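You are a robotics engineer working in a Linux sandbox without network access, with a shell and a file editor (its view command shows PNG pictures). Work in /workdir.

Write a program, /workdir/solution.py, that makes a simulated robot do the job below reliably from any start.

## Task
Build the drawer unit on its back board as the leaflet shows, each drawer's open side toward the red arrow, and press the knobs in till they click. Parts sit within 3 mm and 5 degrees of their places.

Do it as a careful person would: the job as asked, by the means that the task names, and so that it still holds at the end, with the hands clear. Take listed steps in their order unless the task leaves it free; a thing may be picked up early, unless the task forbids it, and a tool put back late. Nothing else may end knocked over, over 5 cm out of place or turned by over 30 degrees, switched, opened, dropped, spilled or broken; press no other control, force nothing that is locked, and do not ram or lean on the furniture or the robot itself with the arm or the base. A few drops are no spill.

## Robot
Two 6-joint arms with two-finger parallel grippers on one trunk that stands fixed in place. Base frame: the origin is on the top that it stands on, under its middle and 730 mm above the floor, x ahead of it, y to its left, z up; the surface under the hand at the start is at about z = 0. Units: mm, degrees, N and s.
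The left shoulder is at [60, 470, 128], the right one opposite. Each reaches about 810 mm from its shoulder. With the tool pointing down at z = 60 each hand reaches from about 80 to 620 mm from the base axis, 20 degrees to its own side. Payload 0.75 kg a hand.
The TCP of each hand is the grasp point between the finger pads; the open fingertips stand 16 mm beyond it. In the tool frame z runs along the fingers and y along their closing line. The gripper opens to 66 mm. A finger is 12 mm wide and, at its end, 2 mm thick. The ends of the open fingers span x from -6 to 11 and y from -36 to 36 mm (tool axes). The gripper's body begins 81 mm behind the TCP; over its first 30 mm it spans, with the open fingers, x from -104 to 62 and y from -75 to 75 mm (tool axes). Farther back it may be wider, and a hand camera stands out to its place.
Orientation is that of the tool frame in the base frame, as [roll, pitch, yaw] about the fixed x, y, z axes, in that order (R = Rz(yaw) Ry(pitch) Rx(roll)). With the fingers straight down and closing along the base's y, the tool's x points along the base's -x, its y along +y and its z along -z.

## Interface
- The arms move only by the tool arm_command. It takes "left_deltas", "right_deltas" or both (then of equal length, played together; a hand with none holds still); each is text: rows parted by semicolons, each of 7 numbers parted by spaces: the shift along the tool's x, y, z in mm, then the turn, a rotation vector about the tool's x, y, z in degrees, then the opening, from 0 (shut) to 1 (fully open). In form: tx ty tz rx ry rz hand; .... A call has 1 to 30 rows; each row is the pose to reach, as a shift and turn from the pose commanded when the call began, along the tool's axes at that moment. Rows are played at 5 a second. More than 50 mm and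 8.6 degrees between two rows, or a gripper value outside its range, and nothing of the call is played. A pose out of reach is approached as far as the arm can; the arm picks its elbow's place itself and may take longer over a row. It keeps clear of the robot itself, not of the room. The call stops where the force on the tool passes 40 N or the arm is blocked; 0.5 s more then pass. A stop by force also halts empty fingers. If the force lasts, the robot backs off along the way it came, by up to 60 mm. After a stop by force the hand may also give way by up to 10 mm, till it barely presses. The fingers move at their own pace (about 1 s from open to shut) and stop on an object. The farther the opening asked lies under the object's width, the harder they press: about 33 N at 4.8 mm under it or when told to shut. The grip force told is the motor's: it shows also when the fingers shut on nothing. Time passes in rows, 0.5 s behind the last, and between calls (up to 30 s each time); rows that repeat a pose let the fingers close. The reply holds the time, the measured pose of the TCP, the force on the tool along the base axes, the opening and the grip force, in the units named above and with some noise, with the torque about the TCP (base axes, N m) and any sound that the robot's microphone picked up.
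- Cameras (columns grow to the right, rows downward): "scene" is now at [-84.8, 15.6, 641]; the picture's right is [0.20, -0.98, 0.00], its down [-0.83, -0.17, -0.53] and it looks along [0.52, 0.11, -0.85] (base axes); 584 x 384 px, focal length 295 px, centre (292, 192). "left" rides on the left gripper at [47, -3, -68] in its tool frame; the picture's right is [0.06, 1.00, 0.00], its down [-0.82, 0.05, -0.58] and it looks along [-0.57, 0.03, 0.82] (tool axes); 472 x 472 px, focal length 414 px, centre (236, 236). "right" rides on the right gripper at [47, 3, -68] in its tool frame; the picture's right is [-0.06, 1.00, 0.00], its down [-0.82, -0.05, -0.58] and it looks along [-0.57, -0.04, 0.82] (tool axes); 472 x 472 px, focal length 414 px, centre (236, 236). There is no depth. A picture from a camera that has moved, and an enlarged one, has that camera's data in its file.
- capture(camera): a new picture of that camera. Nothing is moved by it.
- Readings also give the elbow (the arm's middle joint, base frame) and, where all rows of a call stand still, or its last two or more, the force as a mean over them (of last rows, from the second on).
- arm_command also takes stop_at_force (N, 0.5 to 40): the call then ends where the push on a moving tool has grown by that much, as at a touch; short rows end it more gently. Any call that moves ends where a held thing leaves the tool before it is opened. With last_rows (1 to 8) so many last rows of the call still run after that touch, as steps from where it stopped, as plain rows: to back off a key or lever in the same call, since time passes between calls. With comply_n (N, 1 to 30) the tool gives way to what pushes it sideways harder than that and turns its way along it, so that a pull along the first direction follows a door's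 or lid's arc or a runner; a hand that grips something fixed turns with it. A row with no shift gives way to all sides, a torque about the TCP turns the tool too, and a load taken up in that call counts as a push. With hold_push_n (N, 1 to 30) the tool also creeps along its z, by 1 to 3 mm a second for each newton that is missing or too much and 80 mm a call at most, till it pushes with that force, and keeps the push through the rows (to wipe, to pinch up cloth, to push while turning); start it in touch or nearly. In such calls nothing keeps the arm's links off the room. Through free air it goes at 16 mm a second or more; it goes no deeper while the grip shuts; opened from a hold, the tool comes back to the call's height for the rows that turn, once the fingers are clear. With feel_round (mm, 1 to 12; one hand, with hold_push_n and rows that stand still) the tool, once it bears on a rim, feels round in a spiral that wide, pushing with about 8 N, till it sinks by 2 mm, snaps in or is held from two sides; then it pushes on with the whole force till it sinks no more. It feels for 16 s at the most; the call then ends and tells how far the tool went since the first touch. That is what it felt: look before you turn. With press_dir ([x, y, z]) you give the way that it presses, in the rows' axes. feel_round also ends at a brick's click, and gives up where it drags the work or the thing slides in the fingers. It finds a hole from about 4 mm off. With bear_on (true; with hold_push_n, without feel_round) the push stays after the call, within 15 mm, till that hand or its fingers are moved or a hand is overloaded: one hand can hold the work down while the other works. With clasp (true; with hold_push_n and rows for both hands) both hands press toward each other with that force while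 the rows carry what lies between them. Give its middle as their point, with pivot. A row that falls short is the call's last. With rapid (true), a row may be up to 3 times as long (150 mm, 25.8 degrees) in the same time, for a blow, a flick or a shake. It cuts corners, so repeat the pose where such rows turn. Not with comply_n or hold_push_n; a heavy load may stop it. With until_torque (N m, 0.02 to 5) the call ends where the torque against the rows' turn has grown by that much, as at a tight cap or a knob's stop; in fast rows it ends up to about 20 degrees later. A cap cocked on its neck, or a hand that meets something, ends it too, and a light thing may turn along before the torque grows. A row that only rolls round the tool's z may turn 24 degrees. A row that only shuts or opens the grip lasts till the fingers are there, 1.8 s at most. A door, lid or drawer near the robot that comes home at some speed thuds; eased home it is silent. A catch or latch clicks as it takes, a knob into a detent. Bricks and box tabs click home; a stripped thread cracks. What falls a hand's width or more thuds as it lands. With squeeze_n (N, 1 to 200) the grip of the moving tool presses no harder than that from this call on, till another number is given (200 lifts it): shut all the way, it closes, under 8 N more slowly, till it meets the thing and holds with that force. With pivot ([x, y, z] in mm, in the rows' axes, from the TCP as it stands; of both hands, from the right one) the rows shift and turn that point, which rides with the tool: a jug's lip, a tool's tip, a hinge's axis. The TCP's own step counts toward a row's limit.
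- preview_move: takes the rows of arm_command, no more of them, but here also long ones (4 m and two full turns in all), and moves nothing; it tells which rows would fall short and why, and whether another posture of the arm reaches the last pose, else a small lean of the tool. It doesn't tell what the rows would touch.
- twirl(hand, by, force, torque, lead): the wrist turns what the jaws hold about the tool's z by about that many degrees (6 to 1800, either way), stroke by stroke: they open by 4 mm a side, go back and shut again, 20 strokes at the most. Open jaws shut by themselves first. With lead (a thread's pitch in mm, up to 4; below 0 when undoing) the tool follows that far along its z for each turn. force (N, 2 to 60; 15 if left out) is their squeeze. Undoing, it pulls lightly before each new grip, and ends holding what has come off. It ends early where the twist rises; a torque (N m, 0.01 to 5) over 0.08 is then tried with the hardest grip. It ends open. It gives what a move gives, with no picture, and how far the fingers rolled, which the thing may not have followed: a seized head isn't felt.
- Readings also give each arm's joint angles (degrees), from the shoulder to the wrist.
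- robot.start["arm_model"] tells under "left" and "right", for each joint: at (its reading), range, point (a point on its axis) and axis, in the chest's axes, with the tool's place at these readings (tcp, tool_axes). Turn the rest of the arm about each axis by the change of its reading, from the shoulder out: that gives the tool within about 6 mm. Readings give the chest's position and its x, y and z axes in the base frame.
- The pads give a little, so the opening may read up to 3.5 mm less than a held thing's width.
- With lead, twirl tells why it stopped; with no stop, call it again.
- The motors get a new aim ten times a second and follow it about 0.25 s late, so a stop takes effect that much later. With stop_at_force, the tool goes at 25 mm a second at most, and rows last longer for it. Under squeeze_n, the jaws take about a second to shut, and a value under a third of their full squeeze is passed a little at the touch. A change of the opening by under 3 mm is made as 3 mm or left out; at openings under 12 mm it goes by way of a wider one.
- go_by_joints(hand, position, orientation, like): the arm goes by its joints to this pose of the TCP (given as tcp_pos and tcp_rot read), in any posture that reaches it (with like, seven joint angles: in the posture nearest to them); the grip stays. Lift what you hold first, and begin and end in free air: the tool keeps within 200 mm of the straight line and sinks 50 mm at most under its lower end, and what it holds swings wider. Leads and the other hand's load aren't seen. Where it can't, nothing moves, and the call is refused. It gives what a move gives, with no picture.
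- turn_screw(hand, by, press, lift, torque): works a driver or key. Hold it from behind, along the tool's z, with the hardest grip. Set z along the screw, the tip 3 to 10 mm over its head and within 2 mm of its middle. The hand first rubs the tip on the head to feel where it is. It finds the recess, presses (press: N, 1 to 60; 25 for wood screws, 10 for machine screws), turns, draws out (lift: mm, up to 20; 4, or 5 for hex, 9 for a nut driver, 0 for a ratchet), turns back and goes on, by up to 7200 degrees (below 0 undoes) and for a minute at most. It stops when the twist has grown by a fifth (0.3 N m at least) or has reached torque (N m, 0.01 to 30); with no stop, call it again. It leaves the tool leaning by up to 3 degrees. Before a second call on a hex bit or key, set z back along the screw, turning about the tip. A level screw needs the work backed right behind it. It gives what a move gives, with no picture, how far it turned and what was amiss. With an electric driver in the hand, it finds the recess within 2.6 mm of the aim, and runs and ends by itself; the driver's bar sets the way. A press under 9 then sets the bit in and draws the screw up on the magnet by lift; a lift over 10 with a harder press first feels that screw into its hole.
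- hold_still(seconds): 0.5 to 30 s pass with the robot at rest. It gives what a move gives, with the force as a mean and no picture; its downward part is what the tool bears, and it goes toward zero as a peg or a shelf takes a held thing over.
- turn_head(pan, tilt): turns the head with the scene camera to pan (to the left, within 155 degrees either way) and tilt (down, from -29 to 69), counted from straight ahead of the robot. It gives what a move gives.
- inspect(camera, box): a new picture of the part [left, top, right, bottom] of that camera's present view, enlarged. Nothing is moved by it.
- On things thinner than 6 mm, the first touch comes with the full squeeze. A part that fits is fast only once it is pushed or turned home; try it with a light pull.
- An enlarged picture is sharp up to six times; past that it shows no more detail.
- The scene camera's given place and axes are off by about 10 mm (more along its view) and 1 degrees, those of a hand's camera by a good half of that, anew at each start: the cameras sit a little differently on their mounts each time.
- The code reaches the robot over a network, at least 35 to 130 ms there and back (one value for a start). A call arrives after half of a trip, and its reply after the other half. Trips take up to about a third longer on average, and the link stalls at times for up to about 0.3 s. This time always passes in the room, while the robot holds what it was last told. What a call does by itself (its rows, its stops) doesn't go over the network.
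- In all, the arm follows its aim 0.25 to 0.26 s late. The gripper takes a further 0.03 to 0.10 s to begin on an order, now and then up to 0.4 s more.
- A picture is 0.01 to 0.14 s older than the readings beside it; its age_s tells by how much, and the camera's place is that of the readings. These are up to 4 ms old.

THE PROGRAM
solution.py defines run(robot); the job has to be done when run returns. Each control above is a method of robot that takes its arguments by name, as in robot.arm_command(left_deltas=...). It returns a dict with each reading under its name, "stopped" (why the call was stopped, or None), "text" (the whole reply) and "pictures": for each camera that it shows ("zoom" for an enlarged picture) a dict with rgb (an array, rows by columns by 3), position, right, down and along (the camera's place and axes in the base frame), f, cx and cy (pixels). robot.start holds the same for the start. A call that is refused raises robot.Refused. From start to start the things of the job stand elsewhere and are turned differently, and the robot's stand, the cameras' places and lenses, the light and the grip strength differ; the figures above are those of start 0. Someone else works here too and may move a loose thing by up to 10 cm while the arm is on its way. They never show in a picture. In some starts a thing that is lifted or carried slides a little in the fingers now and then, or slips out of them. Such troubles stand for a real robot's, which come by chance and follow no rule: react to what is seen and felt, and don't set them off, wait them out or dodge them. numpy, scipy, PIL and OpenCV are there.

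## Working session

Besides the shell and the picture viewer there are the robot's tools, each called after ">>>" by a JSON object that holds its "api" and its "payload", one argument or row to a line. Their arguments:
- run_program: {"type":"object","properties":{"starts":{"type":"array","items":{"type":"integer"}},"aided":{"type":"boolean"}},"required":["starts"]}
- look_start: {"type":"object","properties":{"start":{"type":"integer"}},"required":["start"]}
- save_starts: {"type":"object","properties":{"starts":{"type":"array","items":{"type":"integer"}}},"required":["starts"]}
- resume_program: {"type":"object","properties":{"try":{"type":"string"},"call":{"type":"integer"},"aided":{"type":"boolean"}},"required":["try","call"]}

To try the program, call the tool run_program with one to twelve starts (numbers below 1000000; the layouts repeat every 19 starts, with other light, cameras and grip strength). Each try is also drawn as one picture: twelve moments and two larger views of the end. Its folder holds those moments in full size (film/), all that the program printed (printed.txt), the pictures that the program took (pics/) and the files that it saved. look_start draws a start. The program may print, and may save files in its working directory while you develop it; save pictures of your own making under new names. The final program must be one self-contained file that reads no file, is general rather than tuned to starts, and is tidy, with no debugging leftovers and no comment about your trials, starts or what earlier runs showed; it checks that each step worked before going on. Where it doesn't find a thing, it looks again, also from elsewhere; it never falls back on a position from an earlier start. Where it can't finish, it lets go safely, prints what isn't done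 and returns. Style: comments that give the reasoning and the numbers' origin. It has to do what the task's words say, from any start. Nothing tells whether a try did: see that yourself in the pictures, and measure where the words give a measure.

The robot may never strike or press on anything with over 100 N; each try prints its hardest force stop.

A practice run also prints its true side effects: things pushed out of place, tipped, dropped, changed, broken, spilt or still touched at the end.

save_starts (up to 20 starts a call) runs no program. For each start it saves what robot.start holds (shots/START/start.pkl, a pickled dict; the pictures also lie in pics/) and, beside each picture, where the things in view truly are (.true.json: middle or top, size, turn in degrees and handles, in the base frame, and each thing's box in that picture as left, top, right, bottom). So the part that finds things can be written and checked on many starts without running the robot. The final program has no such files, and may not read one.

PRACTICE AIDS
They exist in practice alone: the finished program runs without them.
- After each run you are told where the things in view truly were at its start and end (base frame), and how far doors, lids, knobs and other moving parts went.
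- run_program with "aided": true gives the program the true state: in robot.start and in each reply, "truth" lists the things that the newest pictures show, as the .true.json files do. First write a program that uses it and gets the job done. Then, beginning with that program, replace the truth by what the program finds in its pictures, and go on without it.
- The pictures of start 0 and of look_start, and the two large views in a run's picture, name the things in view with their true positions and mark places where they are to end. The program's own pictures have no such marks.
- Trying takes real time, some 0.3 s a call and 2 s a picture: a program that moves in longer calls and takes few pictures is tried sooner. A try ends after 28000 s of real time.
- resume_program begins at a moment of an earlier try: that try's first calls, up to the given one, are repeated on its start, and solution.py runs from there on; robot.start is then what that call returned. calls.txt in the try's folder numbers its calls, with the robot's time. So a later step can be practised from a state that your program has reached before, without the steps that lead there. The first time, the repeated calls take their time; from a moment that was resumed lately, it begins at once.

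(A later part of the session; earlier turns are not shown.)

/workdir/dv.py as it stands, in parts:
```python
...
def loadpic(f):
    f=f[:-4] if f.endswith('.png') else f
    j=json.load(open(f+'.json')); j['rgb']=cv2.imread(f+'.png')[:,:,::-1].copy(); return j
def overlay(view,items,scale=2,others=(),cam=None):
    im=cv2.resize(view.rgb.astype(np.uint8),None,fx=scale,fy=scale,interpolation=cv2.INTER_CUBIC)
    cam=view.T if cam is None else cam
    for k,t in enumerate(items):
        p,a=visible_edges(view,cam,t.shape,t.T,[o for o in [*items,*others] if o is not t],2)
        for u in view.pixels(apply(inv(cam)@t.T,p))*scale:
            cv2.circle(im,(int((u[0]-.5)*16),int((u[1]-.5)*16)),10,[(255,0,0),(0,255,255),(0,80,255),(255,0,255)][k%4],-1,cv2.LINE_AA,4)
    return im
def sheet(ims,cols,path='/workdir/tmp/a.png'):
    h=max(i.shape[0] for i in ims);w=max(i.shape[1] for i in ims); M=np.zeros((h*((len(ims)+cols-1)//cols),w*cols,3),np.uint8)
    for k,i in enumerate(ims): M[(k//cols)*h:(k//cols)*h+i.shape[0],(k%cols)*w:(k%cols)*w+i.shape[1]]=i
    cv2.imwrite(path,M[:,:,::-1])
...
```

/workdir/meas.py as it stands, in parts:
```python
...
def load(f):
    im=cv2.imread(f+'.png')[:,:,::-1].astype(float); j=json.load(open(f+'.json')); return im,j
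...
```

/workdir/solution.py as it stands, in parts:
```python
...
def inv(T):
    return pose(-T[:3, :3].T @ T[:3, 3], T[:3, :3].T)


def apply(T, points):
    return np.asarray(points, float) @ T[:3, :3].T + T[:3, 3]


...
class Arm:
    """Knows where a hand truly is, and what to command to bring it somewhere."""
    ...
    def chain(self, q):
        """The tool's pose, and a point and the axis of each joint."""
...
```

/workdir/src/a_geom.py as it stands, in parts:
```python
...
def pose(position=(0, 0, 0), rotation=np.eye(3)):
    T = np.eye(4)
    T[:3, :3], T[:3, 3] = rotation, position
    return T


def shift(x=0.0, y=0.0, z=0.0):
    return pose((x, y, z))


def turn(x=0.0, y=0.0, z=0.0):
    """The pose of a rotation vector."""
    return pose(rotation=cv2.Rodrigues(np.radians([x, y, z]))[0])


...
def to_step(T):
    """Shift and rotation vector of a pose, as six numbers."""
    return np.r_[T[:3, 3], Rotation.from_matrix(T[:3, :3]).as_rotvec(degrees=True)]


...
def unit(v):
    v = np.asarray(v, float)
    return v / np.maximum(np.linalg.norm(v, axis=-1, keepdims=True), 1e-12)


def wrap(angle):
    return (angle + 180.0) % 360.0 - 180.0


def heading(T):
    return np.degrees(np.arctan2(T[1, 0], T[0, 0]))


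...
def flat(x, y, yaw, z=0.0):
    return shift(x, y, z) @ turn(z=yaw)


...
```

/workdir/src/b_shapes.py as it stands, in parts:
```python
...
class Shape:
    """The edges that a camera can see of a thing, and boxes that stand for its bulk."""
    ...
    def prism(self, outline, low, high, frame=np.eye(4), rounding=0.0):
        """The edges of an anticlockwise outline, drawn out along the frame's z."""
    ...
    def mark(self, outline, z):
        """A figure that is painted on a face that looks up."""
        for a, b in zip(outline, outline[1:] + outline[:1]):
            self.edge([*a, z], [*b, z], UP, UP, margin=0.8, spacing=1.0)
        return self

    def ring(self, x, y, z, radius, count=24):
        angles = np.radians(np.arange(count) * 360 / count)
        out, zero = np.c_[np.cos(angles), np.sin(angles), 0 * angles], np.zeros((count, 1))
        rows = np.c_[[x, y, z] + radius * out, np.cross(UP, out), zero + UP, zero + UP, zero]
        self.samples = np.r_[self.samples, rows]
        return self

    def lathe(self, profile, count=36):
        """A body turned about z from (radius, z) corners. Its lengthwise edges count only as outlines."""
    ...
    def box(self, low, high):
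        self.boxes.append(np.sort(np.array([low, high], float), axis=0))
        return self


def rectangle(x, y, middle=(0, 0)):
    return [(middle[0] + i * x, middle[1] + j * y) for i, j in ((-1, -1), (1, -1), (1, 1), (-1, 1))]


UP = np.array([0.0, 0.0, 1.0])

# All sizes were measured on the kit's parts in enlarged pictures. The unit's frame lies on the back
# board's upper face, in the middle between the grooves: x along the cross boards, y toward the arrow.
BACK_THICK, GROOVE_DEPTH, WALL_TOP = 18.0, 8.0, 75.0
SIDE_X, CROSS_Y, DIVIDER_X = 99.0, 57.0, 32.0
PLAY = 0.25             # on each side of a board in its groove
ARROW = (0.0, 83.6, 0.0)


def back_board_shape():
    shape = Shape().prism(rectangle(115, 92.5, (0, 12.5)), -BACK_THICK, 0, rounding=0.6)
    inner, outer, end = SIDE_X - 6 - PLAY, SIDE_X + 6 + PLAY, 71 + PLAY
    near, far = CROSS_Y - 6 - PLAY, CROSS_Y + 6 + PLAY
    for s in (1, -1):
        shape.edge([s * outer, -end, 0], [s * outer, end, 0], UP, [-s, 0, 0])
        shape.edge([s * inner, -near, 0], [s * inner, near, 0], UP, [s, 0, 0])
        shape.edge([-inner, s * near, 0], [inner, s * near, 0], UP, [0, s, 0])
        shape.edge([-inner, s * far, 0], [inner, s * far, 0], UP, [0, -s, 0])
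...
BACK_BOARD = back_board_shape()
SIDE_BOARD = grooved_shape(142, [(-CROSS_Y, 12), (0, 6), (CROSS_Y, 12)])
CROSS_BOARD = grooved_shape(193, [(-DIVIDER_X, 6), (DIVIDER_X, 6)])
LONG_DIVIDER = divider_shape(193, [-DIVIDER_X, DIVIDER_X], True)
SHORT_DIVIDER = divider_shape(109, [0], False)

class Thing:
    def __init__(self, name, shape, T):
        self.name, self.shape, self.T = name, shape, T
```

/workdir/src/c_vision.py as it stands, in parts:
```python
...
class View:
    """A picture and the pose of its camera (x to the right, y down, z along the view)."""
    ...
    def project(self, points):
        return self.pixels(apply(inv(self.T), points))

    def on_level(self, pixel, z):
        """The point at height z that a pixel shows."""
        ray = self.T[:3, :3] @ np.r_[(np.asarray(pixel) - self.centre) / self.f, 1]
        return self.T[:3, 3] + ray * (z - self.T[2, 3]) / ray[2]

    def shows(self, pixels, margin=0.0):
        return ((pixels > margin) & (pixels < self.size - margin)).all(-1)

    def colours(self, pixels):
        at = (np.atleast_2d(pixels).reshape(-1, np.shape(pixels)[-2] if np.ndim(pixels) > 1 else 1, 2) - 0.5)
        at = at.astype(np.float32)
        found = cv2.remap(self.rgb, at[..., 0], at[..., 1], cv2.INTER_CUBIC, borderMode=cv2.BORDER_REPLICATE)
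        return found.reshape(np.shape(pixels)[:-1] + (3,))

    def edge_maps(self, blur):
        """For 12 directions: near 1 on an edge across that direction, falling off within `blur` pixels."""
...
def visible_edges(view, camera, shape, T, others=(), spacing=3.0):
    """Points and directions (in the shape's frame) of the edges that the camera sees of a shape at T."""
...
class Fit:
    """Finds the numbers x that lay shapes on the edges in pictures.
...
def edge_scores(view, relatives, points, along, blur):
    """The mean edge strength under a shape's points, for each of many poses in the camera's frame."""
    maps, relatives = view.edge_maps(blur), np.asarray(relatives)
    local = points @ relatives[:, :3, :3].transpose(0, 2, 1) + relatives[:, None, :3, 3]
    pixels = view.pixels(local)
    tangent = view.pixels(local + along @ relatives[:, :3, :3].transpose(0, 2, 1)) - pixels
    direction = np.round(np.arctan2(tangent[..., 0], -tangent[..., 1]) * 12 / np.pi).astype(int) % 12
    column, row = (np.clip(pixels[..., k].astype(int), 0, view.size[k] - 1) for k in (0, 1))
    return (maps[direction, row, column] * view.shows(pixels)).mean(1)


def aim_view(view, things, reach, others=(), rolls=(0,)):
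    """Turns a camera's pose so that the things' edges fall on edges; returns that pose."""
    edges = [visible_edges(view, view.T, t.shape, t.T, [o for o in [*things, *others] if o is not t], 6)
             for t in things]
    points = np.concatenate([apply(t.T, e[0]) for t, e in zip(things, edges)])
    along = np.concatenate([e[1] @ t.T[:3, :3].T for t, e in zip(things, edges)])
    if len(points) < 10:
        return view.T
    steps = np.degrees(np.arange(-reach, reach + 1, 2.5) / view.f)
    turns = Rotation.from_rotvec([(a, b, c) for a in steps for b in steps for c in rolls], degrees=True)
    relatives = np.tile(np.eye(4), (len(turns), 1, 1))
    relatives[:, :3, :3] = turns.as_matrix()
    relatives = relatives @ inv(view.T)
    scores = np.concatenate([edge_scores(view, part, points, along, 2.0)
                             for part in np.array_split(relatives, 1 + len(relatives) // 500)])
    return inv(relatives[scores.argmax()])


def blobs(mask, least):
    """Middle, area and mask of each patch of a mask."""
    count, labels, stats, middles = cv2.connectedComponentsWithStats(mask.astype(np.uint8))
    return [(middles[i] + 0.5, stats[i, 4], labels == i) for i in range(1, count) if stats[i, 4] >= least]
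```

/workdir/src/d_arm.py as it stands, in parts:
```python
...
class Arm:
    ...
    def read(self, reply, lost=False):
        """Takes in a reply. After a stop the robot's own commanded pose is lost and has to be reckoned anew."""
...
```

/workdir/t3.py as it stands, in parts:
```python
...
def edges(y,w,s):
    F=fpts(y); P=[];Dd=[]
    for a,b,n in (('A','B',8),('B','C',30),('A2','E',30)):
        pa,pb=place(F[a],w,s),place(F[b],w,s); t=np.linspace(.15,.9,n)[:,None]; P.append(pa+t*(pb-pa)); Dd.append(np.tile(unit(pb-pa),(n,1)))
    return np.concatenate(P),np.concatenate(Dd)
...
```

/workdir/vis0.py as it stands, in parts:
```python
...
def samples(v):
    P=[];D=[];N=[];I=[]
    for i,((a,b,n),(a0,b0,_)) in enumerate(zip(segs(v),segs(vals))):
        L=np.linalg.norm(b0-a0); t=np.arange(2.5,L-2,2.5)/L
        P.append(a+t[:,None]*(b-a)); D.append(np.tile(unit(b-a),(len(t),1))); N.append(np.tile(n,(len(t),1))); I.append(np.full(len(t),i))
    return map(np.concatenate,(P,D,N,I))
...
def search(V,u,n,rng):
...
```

View /workdir/tmp/a.png

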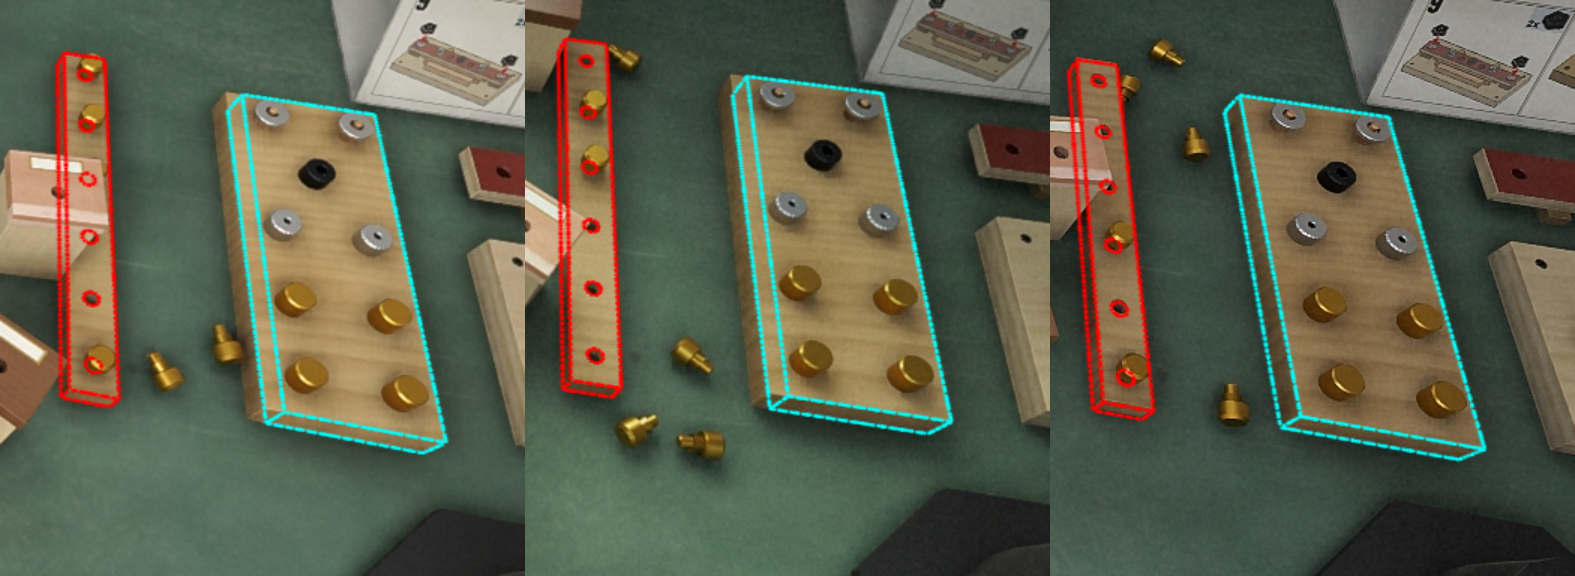

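```bash
cd /workdir && sed -n '/^def go/,$p' runs/009_start0/solution.py | head -60; cat runs/009_start0/printed.txt | head -20; python3 - <<'E'
from dv import *
st=pickle.load(open('shots/0/start.pkl','rb'))
for s in('left','right'):
    a=Arm(s,st); print(a.limits.T,a.axes,a.points,a.zero); T,p,ax=a.chain(a.q); print(apply(inv(T),p))
E
```

```text
def go(robot):
    rig=Rig(robot); L=rig.left
    th=truth_things(robot); b=[t for t in th if 'back' in t['name']][0]
    board=Thing('back',BACK_BOARD,flat(*b['centre'][:2],b['yaw'],18)@shift(y=-12.5)); true=board.T.copy()
    ry=[t for t in th if 'divider' in t['name']][0]['centre'][1]
    shapes=[SHORT_DIVIDER]*2+[LONG_DIVIDER]+[CROSS_BOARD]*2+[SIDE_BOARD]*2
    rack=Thing('rack',None,shift(0,ry,0)); local=[flat(207+41*i,0,-90,8) for i in range(7)]
    boards=lambda:[Thing('b%d'%i,s,rack.T@T) for i,(s,T) in enumerate(zip(shapes,local))]
    mid=apply(board.T,[0,12,0])
    for k,(yaw,z) in enumerate([(-50,170),(10,170),(-110,170)]):
        R=turn(z=yaw)@DOWN
        cam=R@L.mount; d=cam[:3,:3]@unit([0,-0.12,1]); h=z+69-18
        rig.move(L,shift(*(mid+d*h/d[2]-cam[:3,3]))@R)
        v=rig.hand_view(L)
        if k==0:
            L.given_mount=L.mount=inv(L.reading)@v.given
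            rig.fit_fingers(L,v,66); rig.calibrate(); v.T=L.tool@L.mount
        f=rig.sight(L,v,board,[board],reach=48 if k==0 else 24); r=rig.calibrate(); print('cal',f.share,L.offsets,abs(r).max())
    G=lambda i:rack.T@local[i]@shift(z=83-8)@DOWN
    rig.move(L,shift(z=110)@G(5)@shift(x=20))
    v=rig.hand_view(L); f=rig.sight(L,v,rack,boards(),reach=48); r=rig.calibrate(); print('rack',f.share,L.offsets,abs(r).max(),to_step(rack.T))
    sv=rig.scene_view(apply(board.T,[[x,y,0] for x in(-135,135) for y in(-100,125)]))
    st=aim_view(sv,[board],90,rolls=(-3,-1.5,0,1.5,3)); f=Fit([(sv,board.shape,lambda x:(st@from_step(x),board.T),())],[15,15,25,2,2,2],(16,10,7,4,2.5,1.5))
    rig.scene.T=st@from_step(f.x); print('scene',f.share,to_step(inv(rig.scene.given)@rig.scene.T),f.error)
    L.aim_opening=30; rig.move(L,shift(z=35)@G(5)); print(to_step(inv(shift(z=35)@G(5))@L.tool))
    rig.move(L,G(5),pace=.5); print(to_step(inv(G(5))@L.tool))
    rig.grip(L,0); print('grip',L.opening,to_step(inv(G(5))@L.tool),L.force)
    L.held=Thing('side',SIDE_BOARD,inv(G(5))@rack.T@local[5]); L.held.T[2,3]+=-to_step(inv(G(5))@L.tool)[2]
    rig.move(L,shift(z=30)@G(5),pace=.4,settle=False); rig.move(L,shift(z=100)@G(5)); print('lift',L.opening,L.force)
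    cands=[board.T@flat(s*SIDE_X,0,s*90,-8) for s in(1,-1)]
    s=min((1,-1),key=lambda s:abs(wrap(heading(board.T)+s*90)))
    tg=lambda:board.T@flat(s*SIDE_X,0,s*90,-8)
    tool=lambda T:T@inv(L.held.T)
    rig.move(L,tool(shift(z=100)@tg()),tool(shift(z=20)@tg()))
    for k in range(2):
        measure(rig,L,board); print('off',to_step(inv(tg())@L.tool@L.held.T))
        rig.move(L,tool(shift(z=16)@tg()))
    checkpoint(robot,'hover',(rig,board,rack,s))
    for dy in (0,0.7,1.5,2.5):
        rig.move(L,tool(tg()@shift(0,dy,15)))
        a=to_step(inv(tg())@L.tool@L.held.T)
        rig.move(L,tool(tg()@shift(0,dy,-3)),pace=.12)
        print('dy',dy,a,'->',to_step(inv(tg())@L.tool@L.held.T),L.force)
        rig.move(L,tool(tg()@shift(0,dy,25)),pace=.3)
    measure(rig,L,board); print('off',to_step(inv(tg())@L.tool@L.held.T))
cal 0.884928716904277 [ 0.    0.01  0.    0.23 -1.31 -0.02] 1.194210376899064
cal 0.8795031055900621 [-0.    0.03 -0.05  0.24 -1.28 -3.93] 1.916463577051293
cal 0.9248505550811272 [ 0.   -0.01 -0.01  0.09 -1.21 -4.04] 1.737966256705423
rack 0.8792354474370113 [ 0.    0.05 -0.07  0.05 -1.16 -4.  ] 1.740883361102222 [  3.35 385.52   0.     0.     0.    -0.06]
scene 0.9695885509838998 [ -3.84 -11.41  -5.14   0.12  -0.66   0.29] [1.18 1.69 0.39 0.13 0.09 0.05]
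[ 1.06 -2.6   2.82  0.39 -0.02 -0.29]
[ 1.17 -1.08  1.43  0.16  0.05  0.13]
grip 11.2 [ 1.17 -0.88  1.32  0.09  0.08  0.05] [ 3.1 -0.3  1.2]
lift 11.2 [ 4.4 -0.8 -1.5]
  measure [139 100 230 974] [ 154  116  242 1003] u [0.09 0.01 0.  ] e [ 0.93 -0.31  0.42 -0.04  0.03 -0.1 ] h [ 0.89 -0.39  0.8   1.   -0.14  0.31]
off [ 1.66  2.24 20.28  0.89 -0.43  0.49]
  measure [138 101 219 980] [ 151  103  229 1013] u [-0.06 -0.04  0.  ] e [ 1.15 -0.47  0.11 -0.02  0.   -0.04] h [ 0.93  0.32  0.52  0.    0.01 -0.07]
off [ 1.73  1.76 13.86  0.22 -0.46 -0.29]
checkpoint hover after call 22 t 39.2
dy 0 [ 1.33  0.88 10.9   0.39 -0.33 -0.01] -> [ 0.01 -2.08  8.12 -0.73  0.54 -0.02] [ 2.2 -2.9 16.5]
dy 0.7 [-0.5   0.39 16.24 -0.02  0.04 -0.06] -> [-1.68 -1.91  8.02 -0.76  0.7   0.29] [-4.4  4.2  8.1]
dy 1.5 [ 0.38  2.69 13.21  0.34 -0.09  0.15] -> [-0.61 -0.13  7.63 -0.8   0.58 -0.13] [-8.1 11.   4.3]
dy 2.5 [-0.64  1.51 15.35 -0.06  0.15  0.41] -> [-0.42  0.08  7.51 -0.72  0.41 -0.22] [-0.4  0.9 12.4]
  measure [132 109 230 995] [ 149  116  241 1028] u [ 0.28 -0.22 -0.05] e [ 0.96 -0.3   0.49 -0.04  0.02 -0.04] h [ 1.12  0.38  0.98  0.27 -0.37  0.24]
off [ 2.51  5.1  21.36  0.75 -0.63  0.59]
[[-175. -104.    2. -175. -105. -175.]
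 [ 175.   70.  178.  175.  126.  175.]] [[ 0.    0.   -1.  ]
 [ 0.55  0.84  0.  ]
 [ 0.55  0.84  0.  ]
 [-0.84  0.55  0.03]
 [ 0.55  0.84  0.  ]
 [ 0.01 -0.01  1.  ]] [[ 60.  469.9  80. ]
 [ 60.  469.9 128. ]
 [127.3 425.7 423.1]
 [294.4 315.9 417.7]
 [378.  261.  415. ]
 [377.1 261.8 310.3]] [33.3   4.04 87.51 -0.06 89.1  33.25]
[[ 314.9   206.45  139.39]
 [ 315.31  206.81   91.4 ]
 [ 250.56  164.79 -204.59]
 [  83.48   54.86 -201.34]
 [  -0.1    -0.1  -199.71]
 [  -0.04   -0.03  -95.01]]
[[-175. -104.    2. -175. -105. -175.]
 [ 175.   70.  178.  175.  126.  175.]] [[ 0.    0.    1.  ]
 [-0.8   0.59  0.  ]
 [-0.8   0.59  0.  ]
 [ 0.59  0.8   0.13]
 [-0.8   0.59  0.  ]
 [-0.01 -0.01 -1.  ]] [[  60.  -470.1   80. ]
 [  60.  -470.1  128. ]
 [ 167.9 -324.2  374.2]
 [ 285.7 -164.7  400.5]
 [ 344.7  -85.   413.6]
 [ 343.7  -86.   308.9]] [53.53 25.17 57.28  0.08 98.29 53.36]
[[ 282.98 -381.58  139.44]
 [ 283.37 -381.99   91.44]
 [ 177.   -238.39 -156.77]
 [  59.    -79.44 -185.43]
 [  -0.1    -0.02 -199.72]
 [   0.06   -0.01  -95.01]]
```

```bash
cd /workdir && python3 - <<'E'
s=open('src/b_shapes.py').read()
s=s.replace('''        self.boxes.append(np.sort(np.array([low, high], float), axis=0))
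        return self
''','''        self.boxes.append(np.sort(np.array([low, high], float), axis=0))
        return self

    def block(self, x, y, low, high):
        return self.prism(rectangle(x, y), low, high, rounding=0.6).box([-x, -y, low], [x, y, high])

    def add(self, shape, T=np.eye(4)):
        """Takes in a shape that stands square to this one."""
        directions = (shape.samples[:, 3:12].reshape(-1, 3) @ T[:3, :3].T).reshape(-1, 9)
        self.samples = np.r_[self.samples, np.c_[apply(T, shape.samples[:, :3]), directions, shape.samples[:, 12]]]
        for box in shape.boxes:
            self.box(*apply(T, box))
        return self

    def corners(self):
        return np.array([[box[i, 0], box[j, 1], box[k, 2]] for box in self.boxes for i, j, k in np.ndindex(2, 2, 2)])

    def cloud(self, spacing=12.0):
        """Points all over the boxes' faces."""
        points = []
        for low, high in self.boxes:
            counts = np.ceil((high - low) / spacing).astype(int)
            grid = np.indices(counts + 1).reshape(3, -1).T / counts
            points.append(low + (high - low) * grid[((grid == 0) | (grid == 1)).any(1)])
        return np.concatenate(points)
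''')
s=s.replace('''ARROW = (0.0, 83.6, 0.0)
''','')
s=s.replace('''

class Thing:''','''
# The rack holds the boards upright, 8 mm above the table and 41 mm apart.
RACK_ORDER = [("short divider", SHORT_DIVIDER)] * 2 + [("long divider", LONG_DIVIDER)] \\
    + [("cross board", CROSS_BOARD)] * 2 + [("side board", SIDE_BOARD)] * 2
RACK_PLACES = [flat(41 * (k - 3), 0, -90, 8) for k in range(7)]
RACK = Shape()
for (_, board), place in zip(RACK_ORDER, RACK_PLACES):
    RACK.add(board, place)

# A drawer stands on its back, with its front up; its label and its open side lie toward +y.
FRONT_LOW, FRONT_TOP, HOLE_Y = 75.5, 88.5, -5.0
DRAWER_FRONT = Shape().mark(rectangle(30.3, 25.3), FRONT_TOP).mark(rectangle(16.5, 4.05, (0, 16.65)), FRONT_TOP) \\
    .ring(0, HOLE_Y, FRONT_TOP, 5.1)
DRAWER = Shape().block(28.5, 23.5, 0, FRONT_LOW).block(30.5, 25.5, FRONT_LOW, FRONT_TOP) \\
    .mark(rectangle(16.5, 4.05, (0, 16.65)), FRONT_TOP).ring(0, HOLE_Y, FRONT_TOP, 5.1)

# A knob's frame lies at the tip of its 8 mm peg, z toward its head.
PEG, KNOB_TOP, KNOB_RADIUS = 8.0, 26.0, 9.0
KNOB = Shape().lathe([(3, 0), (4, 1), (4, 8), (6, 8), (5, 14), (8, 14), (9, 15), (9, 24), (7, 26)]) \\
    .box([-6.3, -6.3, 15], [6.3, 6.3, 25]).box([-8.3, -3.4, 15], [8.3, 3.4, 25]).box([-3.4, -8.3, 15], [3.4, 8.3, 25]) \\
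    .box([-2.8, -2.8, 1], [2.8, 2.8, 15])
LYING = shift(z=KNOB_RADIUS) @ turn(y=-90) @ shift(z=-13)       # a knob on its side, its peg toward +x
STANDING = shift(z=10)                                          # a knob in the strip

# What stands about: the knobs' strip, the tray of the kit next door, the leaflet and the cameras' pole.
STRIP = Shape().block(145, 16, 0, 17)
for k in range(6):
    STRIP.ring(50 * k - 125, 0, 17, 5.2)
TRAY = Shape().block(130, 55, 0, 23).box([-120, -45, 23], [120, 45, 42])
LEAFLET_LEAN = turn(y=25)
LEAFLET = Shape().prism(rectangle(1, 202, (1, 0)), 0, 300).box([0, -202, 0], [4, 202, 300])
POLE = Shape().box([-48, -48, 0], [48, 48, 20]).box([-25, -25, 0], [25, 25, 650])


class Thing:''')
open('src/b_shapes.py','w').write(s)
s=open('src/c_vision.py').read()
s=s.replace('''def aim_view(''','''def search(view, shape, T, reach, yaws, step, count=1, apart=40.0):
    """The poses, shifted from T by up to reach along x and y and turned by the yaws, that best fall on edges."""
    offsets = np.mgrid[-reach[0]:reach[0] + 1:step, -reach[1]:reach[1] + 1:step, :1].reshape(3, -1).T
    offsets = offsets[view.shows(view.project(T[:3, 3] + offsets))]
    pixel = np.linalg.norm(T[:3, 3] - view.T[:3, 3]) / view.f
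    blur = float(np.clip(round(0.6 * step / pixel), 1, 6))
    scores, turned = np.zeros((len(yaws), len(offsets))), [pose(T[:3, 3], (turn(z=yaw) @ T)[:3, :3]) for yaw in yaws]
    for k, each in enumerate(turned):
        points, along = visible_edges(view, view.T, shape, each, (), 2 * blur)
        relatives = np.tile(inv(view.T) @ each, (len(offsets), 1, 1))
        relatives[:, :3, 3] += offsets @ view.T[:3, :3]
        if len(points) and len(offsets):
            scores[k] = edge_scores(view, relatives, points[::1 + len(points) // 90], along[::1 + len(points) // 90], blur)
    found = []
    while len(found) < count and scores.size and scores.max() > 0:
        k, best = np.unravel_index(scores.argmax(), scores.shape)
        found.append(shift(*offsets[best]) @ turned[k])
        scores[:, np.linalg.norm(offsets - offsets[best], axis=1) < apart] = 0
    return found


def slid(T, x, y, yaw):
    """A pose moved over the table, and turned about the vertical through its own origin."""
    return pose(T[:3, 3] + [x, y, 0], (turn(z=yaw) @ T)[:3, :3])


def settle(view, shape, T, others=(), reaches=(5, 3, 2, 1.5)):
    """Slides a shape over the table onto the edges near it; gives the share of its edges found, and its pose."""
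    fit = Fit([(view, shape, lambda x: (view.T, slid(T, *x)), others)], [8, 8, 10], reaches)
    return fit.share * (fit.hits[0] >= 12), slid(T, *fit.x)


def aim_view(''')
s=s.replace('''    maps, relatives = view.edge_maps(blur), np.asarray(relatives)
    local = points @ relatives[:, :3, :3].transpose(0, 2, 1) + relatives[:, None, :3, 3]
    pixels = view.pixels(local)
    tangent = view.pixels(local + along @ relatives[:, :3, :3].transpose(0, 2, 1)) - pixels
    direction = np.round(np.arctan2(tangent[..., 0], -tangent[..., 1]) * 12 / np.pi).astype(int) % 12
    column, row = (np.clip(pixels[..., k].astype(int), 0, view.size[k] - 1) for k in (0, 1))
    return (maps[direction, row, column] * view.shows(pixels)).mean(1)
''','''    maps, relatives, scores = view.edge_maps(blur), np.asarray(relatives, np.float32), []
    ends = np.r_[np.c_[points, np.ones(len(points))], np.c_[along, np.zeros(len(points))]].T.astype(np.float32)
    for part in np.array_split(relatives, 1 + len(relatives) // 400):
        (x, dx), (y, dy), (z, dz) = (np.hsplit(part[:, k] @ ends, 2) for k in range(3))
        x, y = x / np.maximum(z, 1), y / np.maximum(z, 1)
        direction = (np.arctan2(dx - x * dz, y * dz - dy) * np.float32(12 / np.pi) + 24.5).astype(np.int32) % 12
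        column, row = ((v * np.float32(view.f) + np.float32(c)).astype(np.int32) for v, c in zip((x, y), view.centre))
        inside = (column > 0) & (column < view.size[0]) & (row > 0) & (row < view.size[1])
        scores.append((maps.take((direction * view.size[1] + row) * view.size[0] + column, mode="clip") * inside).mean(1))
    return np.concatenate(scores)
''')
s=s.replace('''    scores = np.concatenate([edge_scores(view, part, points, along, 2.0)
                             for part in np.array_split(relatives, 1 + len(relatives) // 500)])
    return inv(relatives[scores.argmax()])''','''    return inv(relatives[edge_scores(view, relatives, points, along, 2.0).argmax()])''')
open('src/c_vision.py','w').write(s)
E
cat > t.py <<'E'
from dv import *
C=pickle.load(open('tmp/cams.pkl','rb'))
ims=[]
for n in C:
    pics=sorted(glob.glob(f'runs/012_start{n}/pics/*zoom.png')); truth=pickle.load(open(f'runs/012_start{n}/truth.pkl','rb'))
    v=View(loadpic(glob.glob(f'runs/012_start{n}/pics/*[1-9]_scene.png')[0]))
    t=time.time()
    c=search(v,BACK_BOARD,flat(290,100,0,18),(230,330),np.arange(0,360,6),7,count=3); t1=time.time()-t
    r=[settle(v,BACK_BOARD,T) for T in c]
    print(n,'back %.1fs'%t1,[round(x[0],2) for x in r],to_step(inv(C[n][1])@max(r,key=lambda x:x[0])[1])[[0,1,5]],end=' ')
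    v=View(loadpic(glob.glob(f'runs/012_start{n}/pics/*[1-9]_scene.png')[0]),C[n][0])
    t=time.time(); c=search(v,RACK,flat(330,350,0),(150,250),np.arange(-12,13,3),4,count=3,apart=20); r=[settle(v,RACK,T) for T in c]
    print('rack %.1fs'%(time.time()-t),[round(x[0],2) for x in r],to_step(inv(shift(330,C[n][2]))@max(r,key=lambda x:x[0])[1])[[0,1,5]],end=' ')
    t=time.time(); c=search(v,LEAFLET,flat(520,100,0)@LEAFLET_LEAN,(90,250),np.arange(-15,16,1.5),5,count=3,apart=20); r=[settle(v,LEAFLET,T) for T in c]
    T=max(r,key=lambda x:x[0])[1]
    print('leaf %.1fs'%(time.time()-t),[round(x[0],2) for x in r],T[:2,3],round(heading(T),1))
    ims.append(overlay(v,[Thing('',LEAFLET,T)],1)[:220,130:450])
sheet(ims,5)
E
python3 t.py
```

```text
0 back 0.7s [np.float64(0.62), np.float64(0.41), np.float64(0.46)] [ -2.73 -17.36   0.13] rack 0.4s [np.float64(0.92), np.float64(0.6), np.float64(0.64)] [-0.03  0.23 -0.01] leaf 0.1s [np.float64(0.54), np.float64(0.53), np.float64(0.56)] [524.42 202.29] -0.1
1 back 0.7s [np.float64(0.96), np.float64(0.32), np.float64(0.38)] [-9.11  8.77 -0.8 ] rack 0.4s [np.float64(0.93), np.float64(0.64), np.float64(0.62)] [-0.04  0.02  0.06] leaf 0.1s [np.float64(0.69), np.float64(0.57), np.float64(0.7)] [517.97 126.64] 2.6
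2 back 0.7s [np.float64(0.98), np.float64(0.6), np.float64(0.59)] [  2.88 -11.09  -0.31] rack 0.4s [np.float64(0.91), np.float64(0.57), np.float64(0.62)] [-0.01  0.05 -0.02] leaf 0.1s [np.float64(0.71), np.float64(0.72), np.float64(0.53)] [525.46 -26.57] -0.3
4 back 0.7s [np.float64(0.77), np.float64(0.37), np.float64(0.56)] [-10.57  -3.59   0.59] rack 0.4s [np.float64(0.93), np.float64(0.65), np.float64(0.46)] [-0.09  0.17  0.  ] leaf 0.1s [np.float64(0.53), np.float64(0.41), np.float64(0.69)] [493.93  -8.95] 0.6
6 back 0.7s [np.float64(0.96), np.float64(0.51), np.float64(0.38)] [-12.31   9.35   0.43] rack 0.4s [np.float64(0.94), np.float64(0.61), np.float64(0.75)] [0.05 0.26 0.1 ] leaf 0.1s [np.float64(0.62), np.float64(0.55), np.float64(0.53)] [498.59 138.3 ] 4.1
7 back 0.7s [np.float64(0.96), np.float64(0.54), np.float64(0.61)] [ 3.74 15.53 -0.03] rack 0.4s [np.float64(0.94), np.float64(0.7), np.float64(0.64)] [0.05 0.05 0.06] leaf 0.2s [np.float64(0.68), np.float64(0.67), np.float64(0.59)] [502.21 118.77] 4.1
10 back 0.8s [np.float64(0.56), np.float64(0.39), np.float64(0.47)] [-2.46 -5.15  0.53] rack 0.4s [np.float64(0.93), np.float64(0.73), np.float64(0.64)] [ 0.1   0.01 -0.01] leaf 0.1s [np.float64(0.65), np.float64(0.55), np.float64(0.58)] [492.13  64.46] 3.9
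12 back 0.7s [np.float64(0.86), np.float64(0.53), np.float64(0.53)] [-14.62  -6.26  -0.01] rack 0.4s [np.float64(0.9), np.float64(0.7), np.float64(0.61)] [ 0.01 -0.12  0.08] leaf 0.1s [np.float64(0.85), np.float64(0.76), np.float64(0.43)] [503.83 176.42] -0.6
14 back 0.7s [np.float64(0.58), np.float64(0.35), np.float64(0.36)] [ 4.38 -8.6   0.3 ] rack 0.4s [np.float64(0.92), np.float64(0.64), np.float64(0.54)] [0.09 0.12 0.05] leaf 0.1s [np.float64(0.59), np.float64(0.57), np.float64(0.58)] [484.44  58.17] 2.0
16 back 0.8s [np.float64(1.0), np.float64(0.6), np.float64(0.38)] [ 2.59 -6.3   0.07] rack 0.4s [np.float64(0.92), np.float64(0.41), np.float64(0.6)] [0.08 0.28 0.11] leaf 0.1s [np.float64(0.68), np.float64(0.53), np.float64(0.58)] [500.7   47.65] 0.7
```

View /workdir/tmp/a.png

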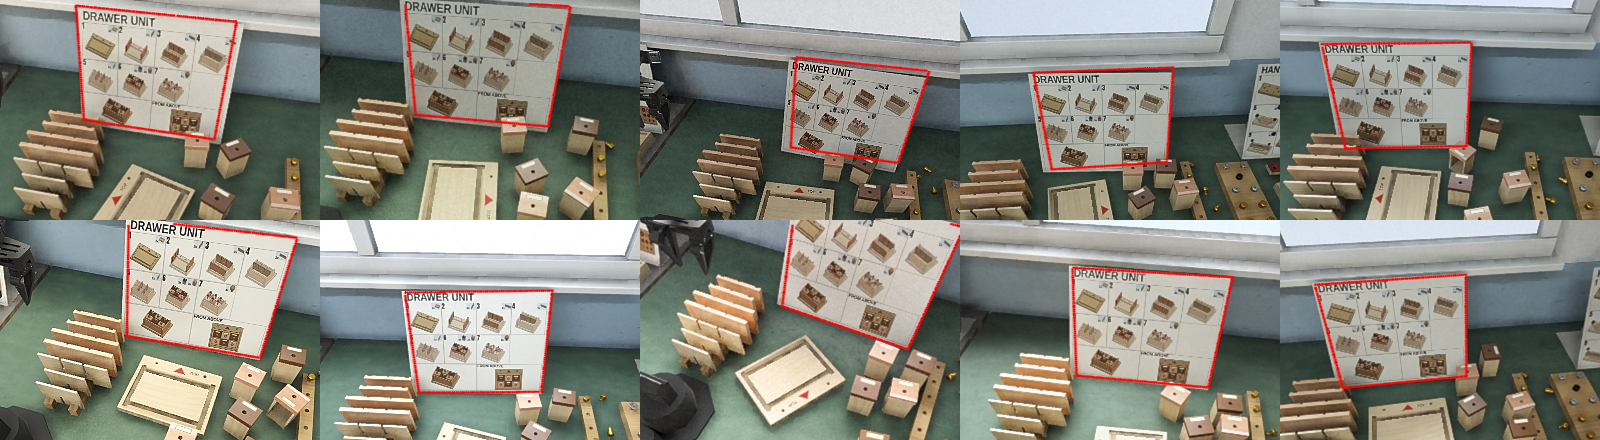

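```bash
cd /workdir && cat > t.py <<'E'
from dv import *
C=pickle.load(open('tmp/cams.pkl','rb'))
ims=[]
for n in C:
    v=View(loadpic(glob.glob(f'runs/012_start{n}/pics/*[1-9]_scene.png')[0]),C[n][0])
    res=[]
    for w in (196,202,208,214,220):
      for l in (290,300,310,320,330):
        for le in (18,22,26,30):
          S=Shape().prism(rectangle(.5,w,(.5,0)),0,l).box([0,-w,0],[1,w,l])
          T=search(v,S,flat(500,90,0)@turn(y=le),(50,150),(-3,0,3),5)[0]
          sh,T=settle(v,S,T,reaches=(4,2,1.5)); res.append((round(sh,2),w,l,le,T,S))
    res.sort(key=lambda r:-r[0])
    print(n,[(float(r[0]),*r[1:4],int(r[4][0,3])) for r in res[:4]],round(heading(res[0][4]),1))
    ims.append(overlay(v,[Thing('',res[0][5],res[0][4])],1)[:220,130:450])
sheet(ims,5)
E
python3 t.py
```

```text
0 [(0.87, 214, 320, 30, 508), (0.86, 202, 310, 22, 505), (0.85, 202, 310, 18, 510), (0.83, 208, 320, 26, 507)] -0.8
1 [(0.85, 208, 310, 26, 499), (0.85, 214, 300, 30, 507), (0.82, 208, 330, 26, 499), (0.81, 208, 320, 26, 499)] 1.4
2 [(0.82, 220, 290, 30, 519), (0.81, 208, 310, 30, 474), (0.81, 214, 290, 30, 518), (0.8, 202, 310, 30, 475)] -3.5
4 [(0.93, 208, 310, 30, 457), (0.81, 214, 290, 30, 498), (0.81, 220, 290, 30, 500), (0.8, 214, 300, 30, 478)] -3.0
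6 [(0.81, 220, 290, 30, 524), (0.8, 208, 300, 22, 503), (0.79, 214, 310, 26, 502), (0.78, 214, 310, 30, 502)] 2.4
7 [(0.93, 208, 330, 30, 498), (0.92, 214, 300, 30, 506), (0.91, 208, 310, 30, 498), (0.9, 208, 320, 30, 498)] 2.5
10 [(0.95, 214, 290, 30, 502), (0.84, 214, 320, 26, 502), (0.82, 202, 300, 18, 502), (0.8, 208, 310, 30, 473)] 2.7
12 [(0.97, 208, 310, 30, 503), (0.97, 208, 320, 30, 503), (0.97, 208, 330, 30, 503), (0.94, 202, 320, 18, 503)] -0.8
14 [(0.92, 208, 320, 30, 480), (0.9, 214, 320, 30, 480), (0.88, 208, 310, 26, 477), (0.84, 196, 320, 30, 480)] 0.2
16 [(0.9, 208, 310, 30, 501), (0.86, 208, 310, 26, 501), (0.84, 208, 330, 30, 500), (0.83, 220, 290, 30, 532)] 0.1
```

```bash
cd /workdir && cat > t.py <<'E'
from dv import *
C=pickle.load(open('tmp/cams.pkl','rb'))
V={n:View(loadpic(glob.glob(f'runs/012_start{n}/pics/*[1-9]_scene.png')[0]),C[n][0]) for n in C}
res=[]
for w in (207,209,211):
  for l in (305,310,315):
    for le in (28,30,32,35):
      S=Shape().prism(rectangle(.5,w,(.5,0)),0,l).box([0,-w,0],[1,w,l]); o=[]
      for n,v in V.items():
          T=search(v,S,flat(500,90,0)@turn(y=le),(60,150),np.arange(-6,7,1.5),4)[0]
          sh,T=settle(v,S,T,reaches=(4,2,1.5)); o.append((sh,T[0,3],T[1,3],heading(T)))
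      o=np.array(o); res.append((o[:,0].mean(),w,l,le,o))
res.sort(key=lambda r:-r[0])
for r in res[:4]: print(r[:4])
print(res[0][4].T)
E
python3 t.py
```

```text
(np.float64(0.9163056070888794), 211, 305, 30)
(np.float64(0.9093400442704777), 211, 305, 28)
(np.float64(0.9002367263333546), 211, 305, 35)
(np.float64(0.8999971966494783), 209, 305, 32)
[[  0.75   0.92   0.94   0.94   0.88   0.98   0.92   0.99   0.88   0.96]
 [507.95 497.85 486.89 468.33 491.15 497.33 484.84 503.49 476.67 499.69]
 [190.77 138.02  -3.04  10.65 147.95 129.19  73.47 185.15  69.02  55.55]
 [  0.84   1.29  -3.6   -2.96   2.95   2.42   2.8   -0.76   0.38   0.1 ]]
```

```bash
cd /workdir && python3 - <<'E'
s=open('src/b_shapes.py').read()
s=s.replace('''LEAFLET_LEAN = turn(y=25)
LEAFLET = Shape().prism(rectangle(1, 202, (1, 0)), 0, 300).box([0, -202, 0], [4, 202, 300])''','''LEAFLET_LEAN = turn(y=30)
LEAFLET = Shape().prism(rectangle(0.5, 211, (0.5, 0)), 0, 305).box([0, -211, 0], [1, 211, 305])''')
open('src/b_shapes.py','w').write(s)
E
cat > src/f_find.py <<'E'


# ---------------------------------------------------------------- finding things in a picture
def best_of(view, shape, poses, others=()):
    """The share and pose of the best fit among some poses."""
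    return max([(0.0, None)] + [settle(view, shape, T, others) for T in poses], key=lambda fit: fit[0])


def inside(point, thing, margin=0.0):
    """Whether a point lies over a thing's footprint."""
    corners, local = thing.shape.corners(), apply(inv(thing.T), point)
    return ((local > corners.min(0) - margin) & (local < corners.max(0) + margin))[:2].all()


def find_drawers(view, middle, reach, others):
    """Drawers that stand on their backs. The hole lies off the middle of a front, which tells its way round."""
    drawers = []
    for T in search(view, DRAWER_FRONT, shift(*middle), reach, np.arange(0, 360, 12), 4, count=14):
        if not any(inside(T[:3, 3], thing) for thing in others + drawers):
            share, T = best_of(view, DRAWER_FRONT, [T, T @ turn(z=180)])
            if share > 0.6:
                drawers.append(Thing("drawer", DRAWER, T))
    for drawer in drawers:
        rest = others + [each for each in drawers if each is not drawer]
        drawer.share, drawer.T = best_of(view, DRAWER, [drawer.T, drawer.T @ turn(z=180)], rest)
        drawer.shade = shade(view, drawer, rest)
    return [drawer for drawer in drawers if drawer.share > 0.55]


def shade(view, drawer, others):
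    """How bright a front's rim is beside the pale wall under it. Glare can whiten the front's face, but not its rim."""
    ratios, eye = [], view.T[:3, 3]
    for yaw, half, depth in ((90, 28.5, 23.5), (-90, 28.5, 23.5), (180, 23.5, 28.5)):
        side = drawer.T @ turn(z=yaw)
        if unit(eye - apply(side, [0, 0, 82])) @ side[:3, 1] > 0.12:
            rim, wall = (apply(side, [[x, y, z] for x in np.linspace(-0.8, 0.8, 7) * depth])
                         for y, z in ((half + 2.1, 81), (half + 0.1, 45)))
            ratios += list(view.colours(view.project(rim)).sum(1) / view.colours(view.project(wall)).sum(1))
    return np.median(ratios) if ratios else np.nan


def brass(rgb):
    """Brass is a far deeper yellow than any of the woods."""
    red, green, blue = np.moveaxis(rgb + 1.0, -1, 0)
    return (blue < 0.42 * red) & (green > 0.55 * red) & (green < 1.05 * red) & (red > 35)


def find_knobs(view, others):
    """Knobs that lie on the table or stand in their strip."""
    found, pixel = [], np.linalg.norm(view.on_level(view.size / 2, 0) - view.T[:3, 3]) / view.f
    mask = brass(cv2.GaussianBlur(view.rgb, (0, 0), 1.0))
    for middle, area, _ in blobs(mask, 50 / pixel ** 2):
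        reach = [np.sqrt(area) * pixel * 0.6 + 4] * 2
        for rest, yaws, height in ((LYING, np.arange(0, 360, 15), 9), (STANDING, [0], 30)):
            spot = view.on_level(middle, height) * [1, 1, 0]
            under = [thing.shape for thing in others if inside(spot, thing, 0 if rest is LYING else -5)]
            if under == ([] if rest is LYING else [STRIP]):
                frame = Shape().add(KNOB, rest)
                for T in search(view, frame, shift(*spot), reach, yaws, 1.5, count=4, apart=4):
                    share, T = settle(view, frame, T, others, (3, 2, 1.5))
                    found.append((share, T @ rest))
    knobs = []
    for share, T in sorted(found, key=lambda f: -f[0]):
        head = apply(T, [0, 0, 20])
        if share > 0.5 and all(np.linalg.norm(apply(knob.T, [0, 0, 20]) - head) > 16 for knob in knobs):
            knobs.append(Thing("knob", KNOB, T))
            knobs[-1].share = share
    return knobs
E
cat > t.py <<'E'
from dv import *
C=pickle.load(open('tmp/cams.pkl','rb'))
ims=[]
for n in C:
    pics=sorted(glob.glob(f'runs/012_start{n}/pics/*zoom.png')); truth=pickle.load(open(f'runs/012_start{n}/truth.pkl','rb'))
    v=View(loadpic(pics[1]),C[n][0]); t=time.time()
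    D=find_drawers(v,(290,-50),(300,300),[Thing('b',BACK_BOARD,C[n][1])]); print(n,len(D),'%.1fs'%(time.time()-t),end=' ')
    for d in D:
        tr=min((x for x in truth if 'drawer' in x['name']),key=lambda x:np.hypot(*(d.T[:2,3]-x['centre'][:2])))
        print('%s %.2f sh%.2f e%.1f/%.0f |'%(tr['name'][:4],d.shade,d.share,np.hypot(*(d.T[:2,3]-tr['centre'][:2])),wrap(heading(d.T)-tr['yaw'])),end=' ')
    v=View(loadpic(pics[2]),C[n][0]); t=time.time(); S=shift(335,C[n][2]-600)
    K=find_knobs(v,[Thing('',STRIP,S),Thing('',TRAY,S@shift(-5,-160))]); print('\n    knobs %.1fs'%(time.time()-t),[round(float(k.share),2) for k in K])
    im=overlay(v,K,1); im[:,:60]=0; m=brass(cv2.GaussianBlur(v.rgb,(0,0),1.)); ims.append(im[:,130:450])
sheet(ims,5)
E
python3 t.py
```

```text
0 6 1.2s dark 0.38 sh0.93 e0.7/1 | dark 0.38 sh0.99 e0.8/-0 | dark 0.44 sh0.96 e0.5/-0 | pale 1.09 sh0.97 e0.3/-1 | pale 0.84 sh0.99 e0.2/-1 | pale 0.90 sh0.99 e0.3/0 | 
    knobs 0.6s [0.93, 0.91, 0.89, 0.77, 0.7]
1 6 1.2s pale 1.19 sh1.00 e0.7/-0 | dark 0.40 sh0.98 e0.3/0 | dark 0.48 sh0.90 e0.4/-0 | dark 0.37 sh0.97 e0.7/-0 | pale 0.86 sh1.00 e0.6/0 | pale 0.86 sh0.97 e0.4/-0 | 
    knobs 0.6s [0.91, 0.88, 0.86, 0.66, 0.64, 0.51]
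2 7 1.2s pale 1.01 sh0.95 e0.2/0 | dark 0.37 sh0.98 e0.4/-0 | pale 1.09 sh0.96 e0.3/-1 | dark 0.37 sh1.00 e0.4/-0 | pale 0.83 sh0.96 e0.3/0 | dark 0.38 sh0.92 e0.3/0 | dark 1.89 sh0.65 e57.9/-76 | 
    knobs 0.6s [0.97, 0.96, 0.82, 0.78, 0.7, 0.65]
4 6 1.1s pale 0.86 sh0.99 e0.7/-0 | pale 1.15 sh0.99 e0.2/-1 | dark 0.49 sh0.94 e0.7/-0 | dark 0.34 sh0.96 e0.3/0 | dark 0.38 sh0.97 e0.1/-1 | pale 0.89 sh0.99 e0.7/0 | 
    knobs 0.5s [0.9, 0.85, 0.82, 0.78, 0.74, 0.63]
6 5 1.1s dark 0.39 sh0.98 e0.9/0 | dark 0.37 sh0.99 e0.6/0 | pale 0.96 sh0.99 e0.5/-0 | pale 1.08 sh0.97 e0.6/-0 | pale 0.86 sh0.95 e0.3/0 | 
    knobs 0.5s [0.94, 0.79, 0.59, 0.51]
7 7 1.2s dark 0.39 sh0.99 e0.2/0 | pale 0.88 sh0.97 e0.5/0 | pale nan sh0.89 e0.2/1 | dark 0.43 sh0.89 e0.6/-0 | dark 0.38 sh0.95 e0.6/0 | pale 0.88 sh0.92 e0.8/1 | pale nan sh0.56 e114.6/-162 | 
    knobs 0.6s [0.96, 0.94, 0.8, 0.72, 0.66, 0.65, 0.52]
10 6 1.2s dark 0.55 sh0.97 e0.5/0 | dark 0.42 sh0.97 e0.4/0 | pale 1.22 sh0.94 e0.6/0 | pale 0.89 sh0.99 e0.3/-0 | pale 0.83 sh0.99 e0.6/0 | dark 0.53 sh0.88 e0.5/-0 | 
    knobs 0.4s [0.95, 0.94, 0.92, 0.88, 0.85, 0.7]
12 6 1.2s dark 0.37 sh0.99 e0.6/-0 | pale 1.10 sh0.95 e0.4/-0 | dark 0.49 sh0.90 e1.0/0 | pale 0.89 sh0.95 e0.3/-0 | dark 0.44 sh0.93 e0.4/-0 | pale 0.90 sh0.87 e0.3/-1 | 
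    knobs 0.6s [0.84, 0.76, 0.74, 0.7, 0.55, 0.53]
14 7 1.2s dark 0.48 sh0.93 e0.5/-1 | pale 0.85 sh0.97 e0.6/-0 | pale 1.23 sh0.96 e0.6/-0 | dark 0.48 sh0.87 e0.3/0 | dark 0.45 sh0.99 e0.6/0 | pale 0.91 sh0.98 e0.4/0 | pale 0.94 sh0.62 e68.6/-64 | 
    knobs 0.7s [0.92, 0.89, 0.88, 0.81, 0.73, 0.6, 0.58]
16 6 1.1s dark 0.38 sh0.97 e0.3/0 | pale 1.31 sh0.99 e0.3/0 | pale 0.90 sh0.98 e0.6/-0 | dark 0.38 sh0.95 e0.4/-1 | pale 0.94 sh0.92 e0.1/-0 | pale 0.48 sh0.64 e121.8/90 | 
    knobs 0.6s [0.84, 0.82, 0.76, 0.68, 0.65, 0.63, 0.6]
```

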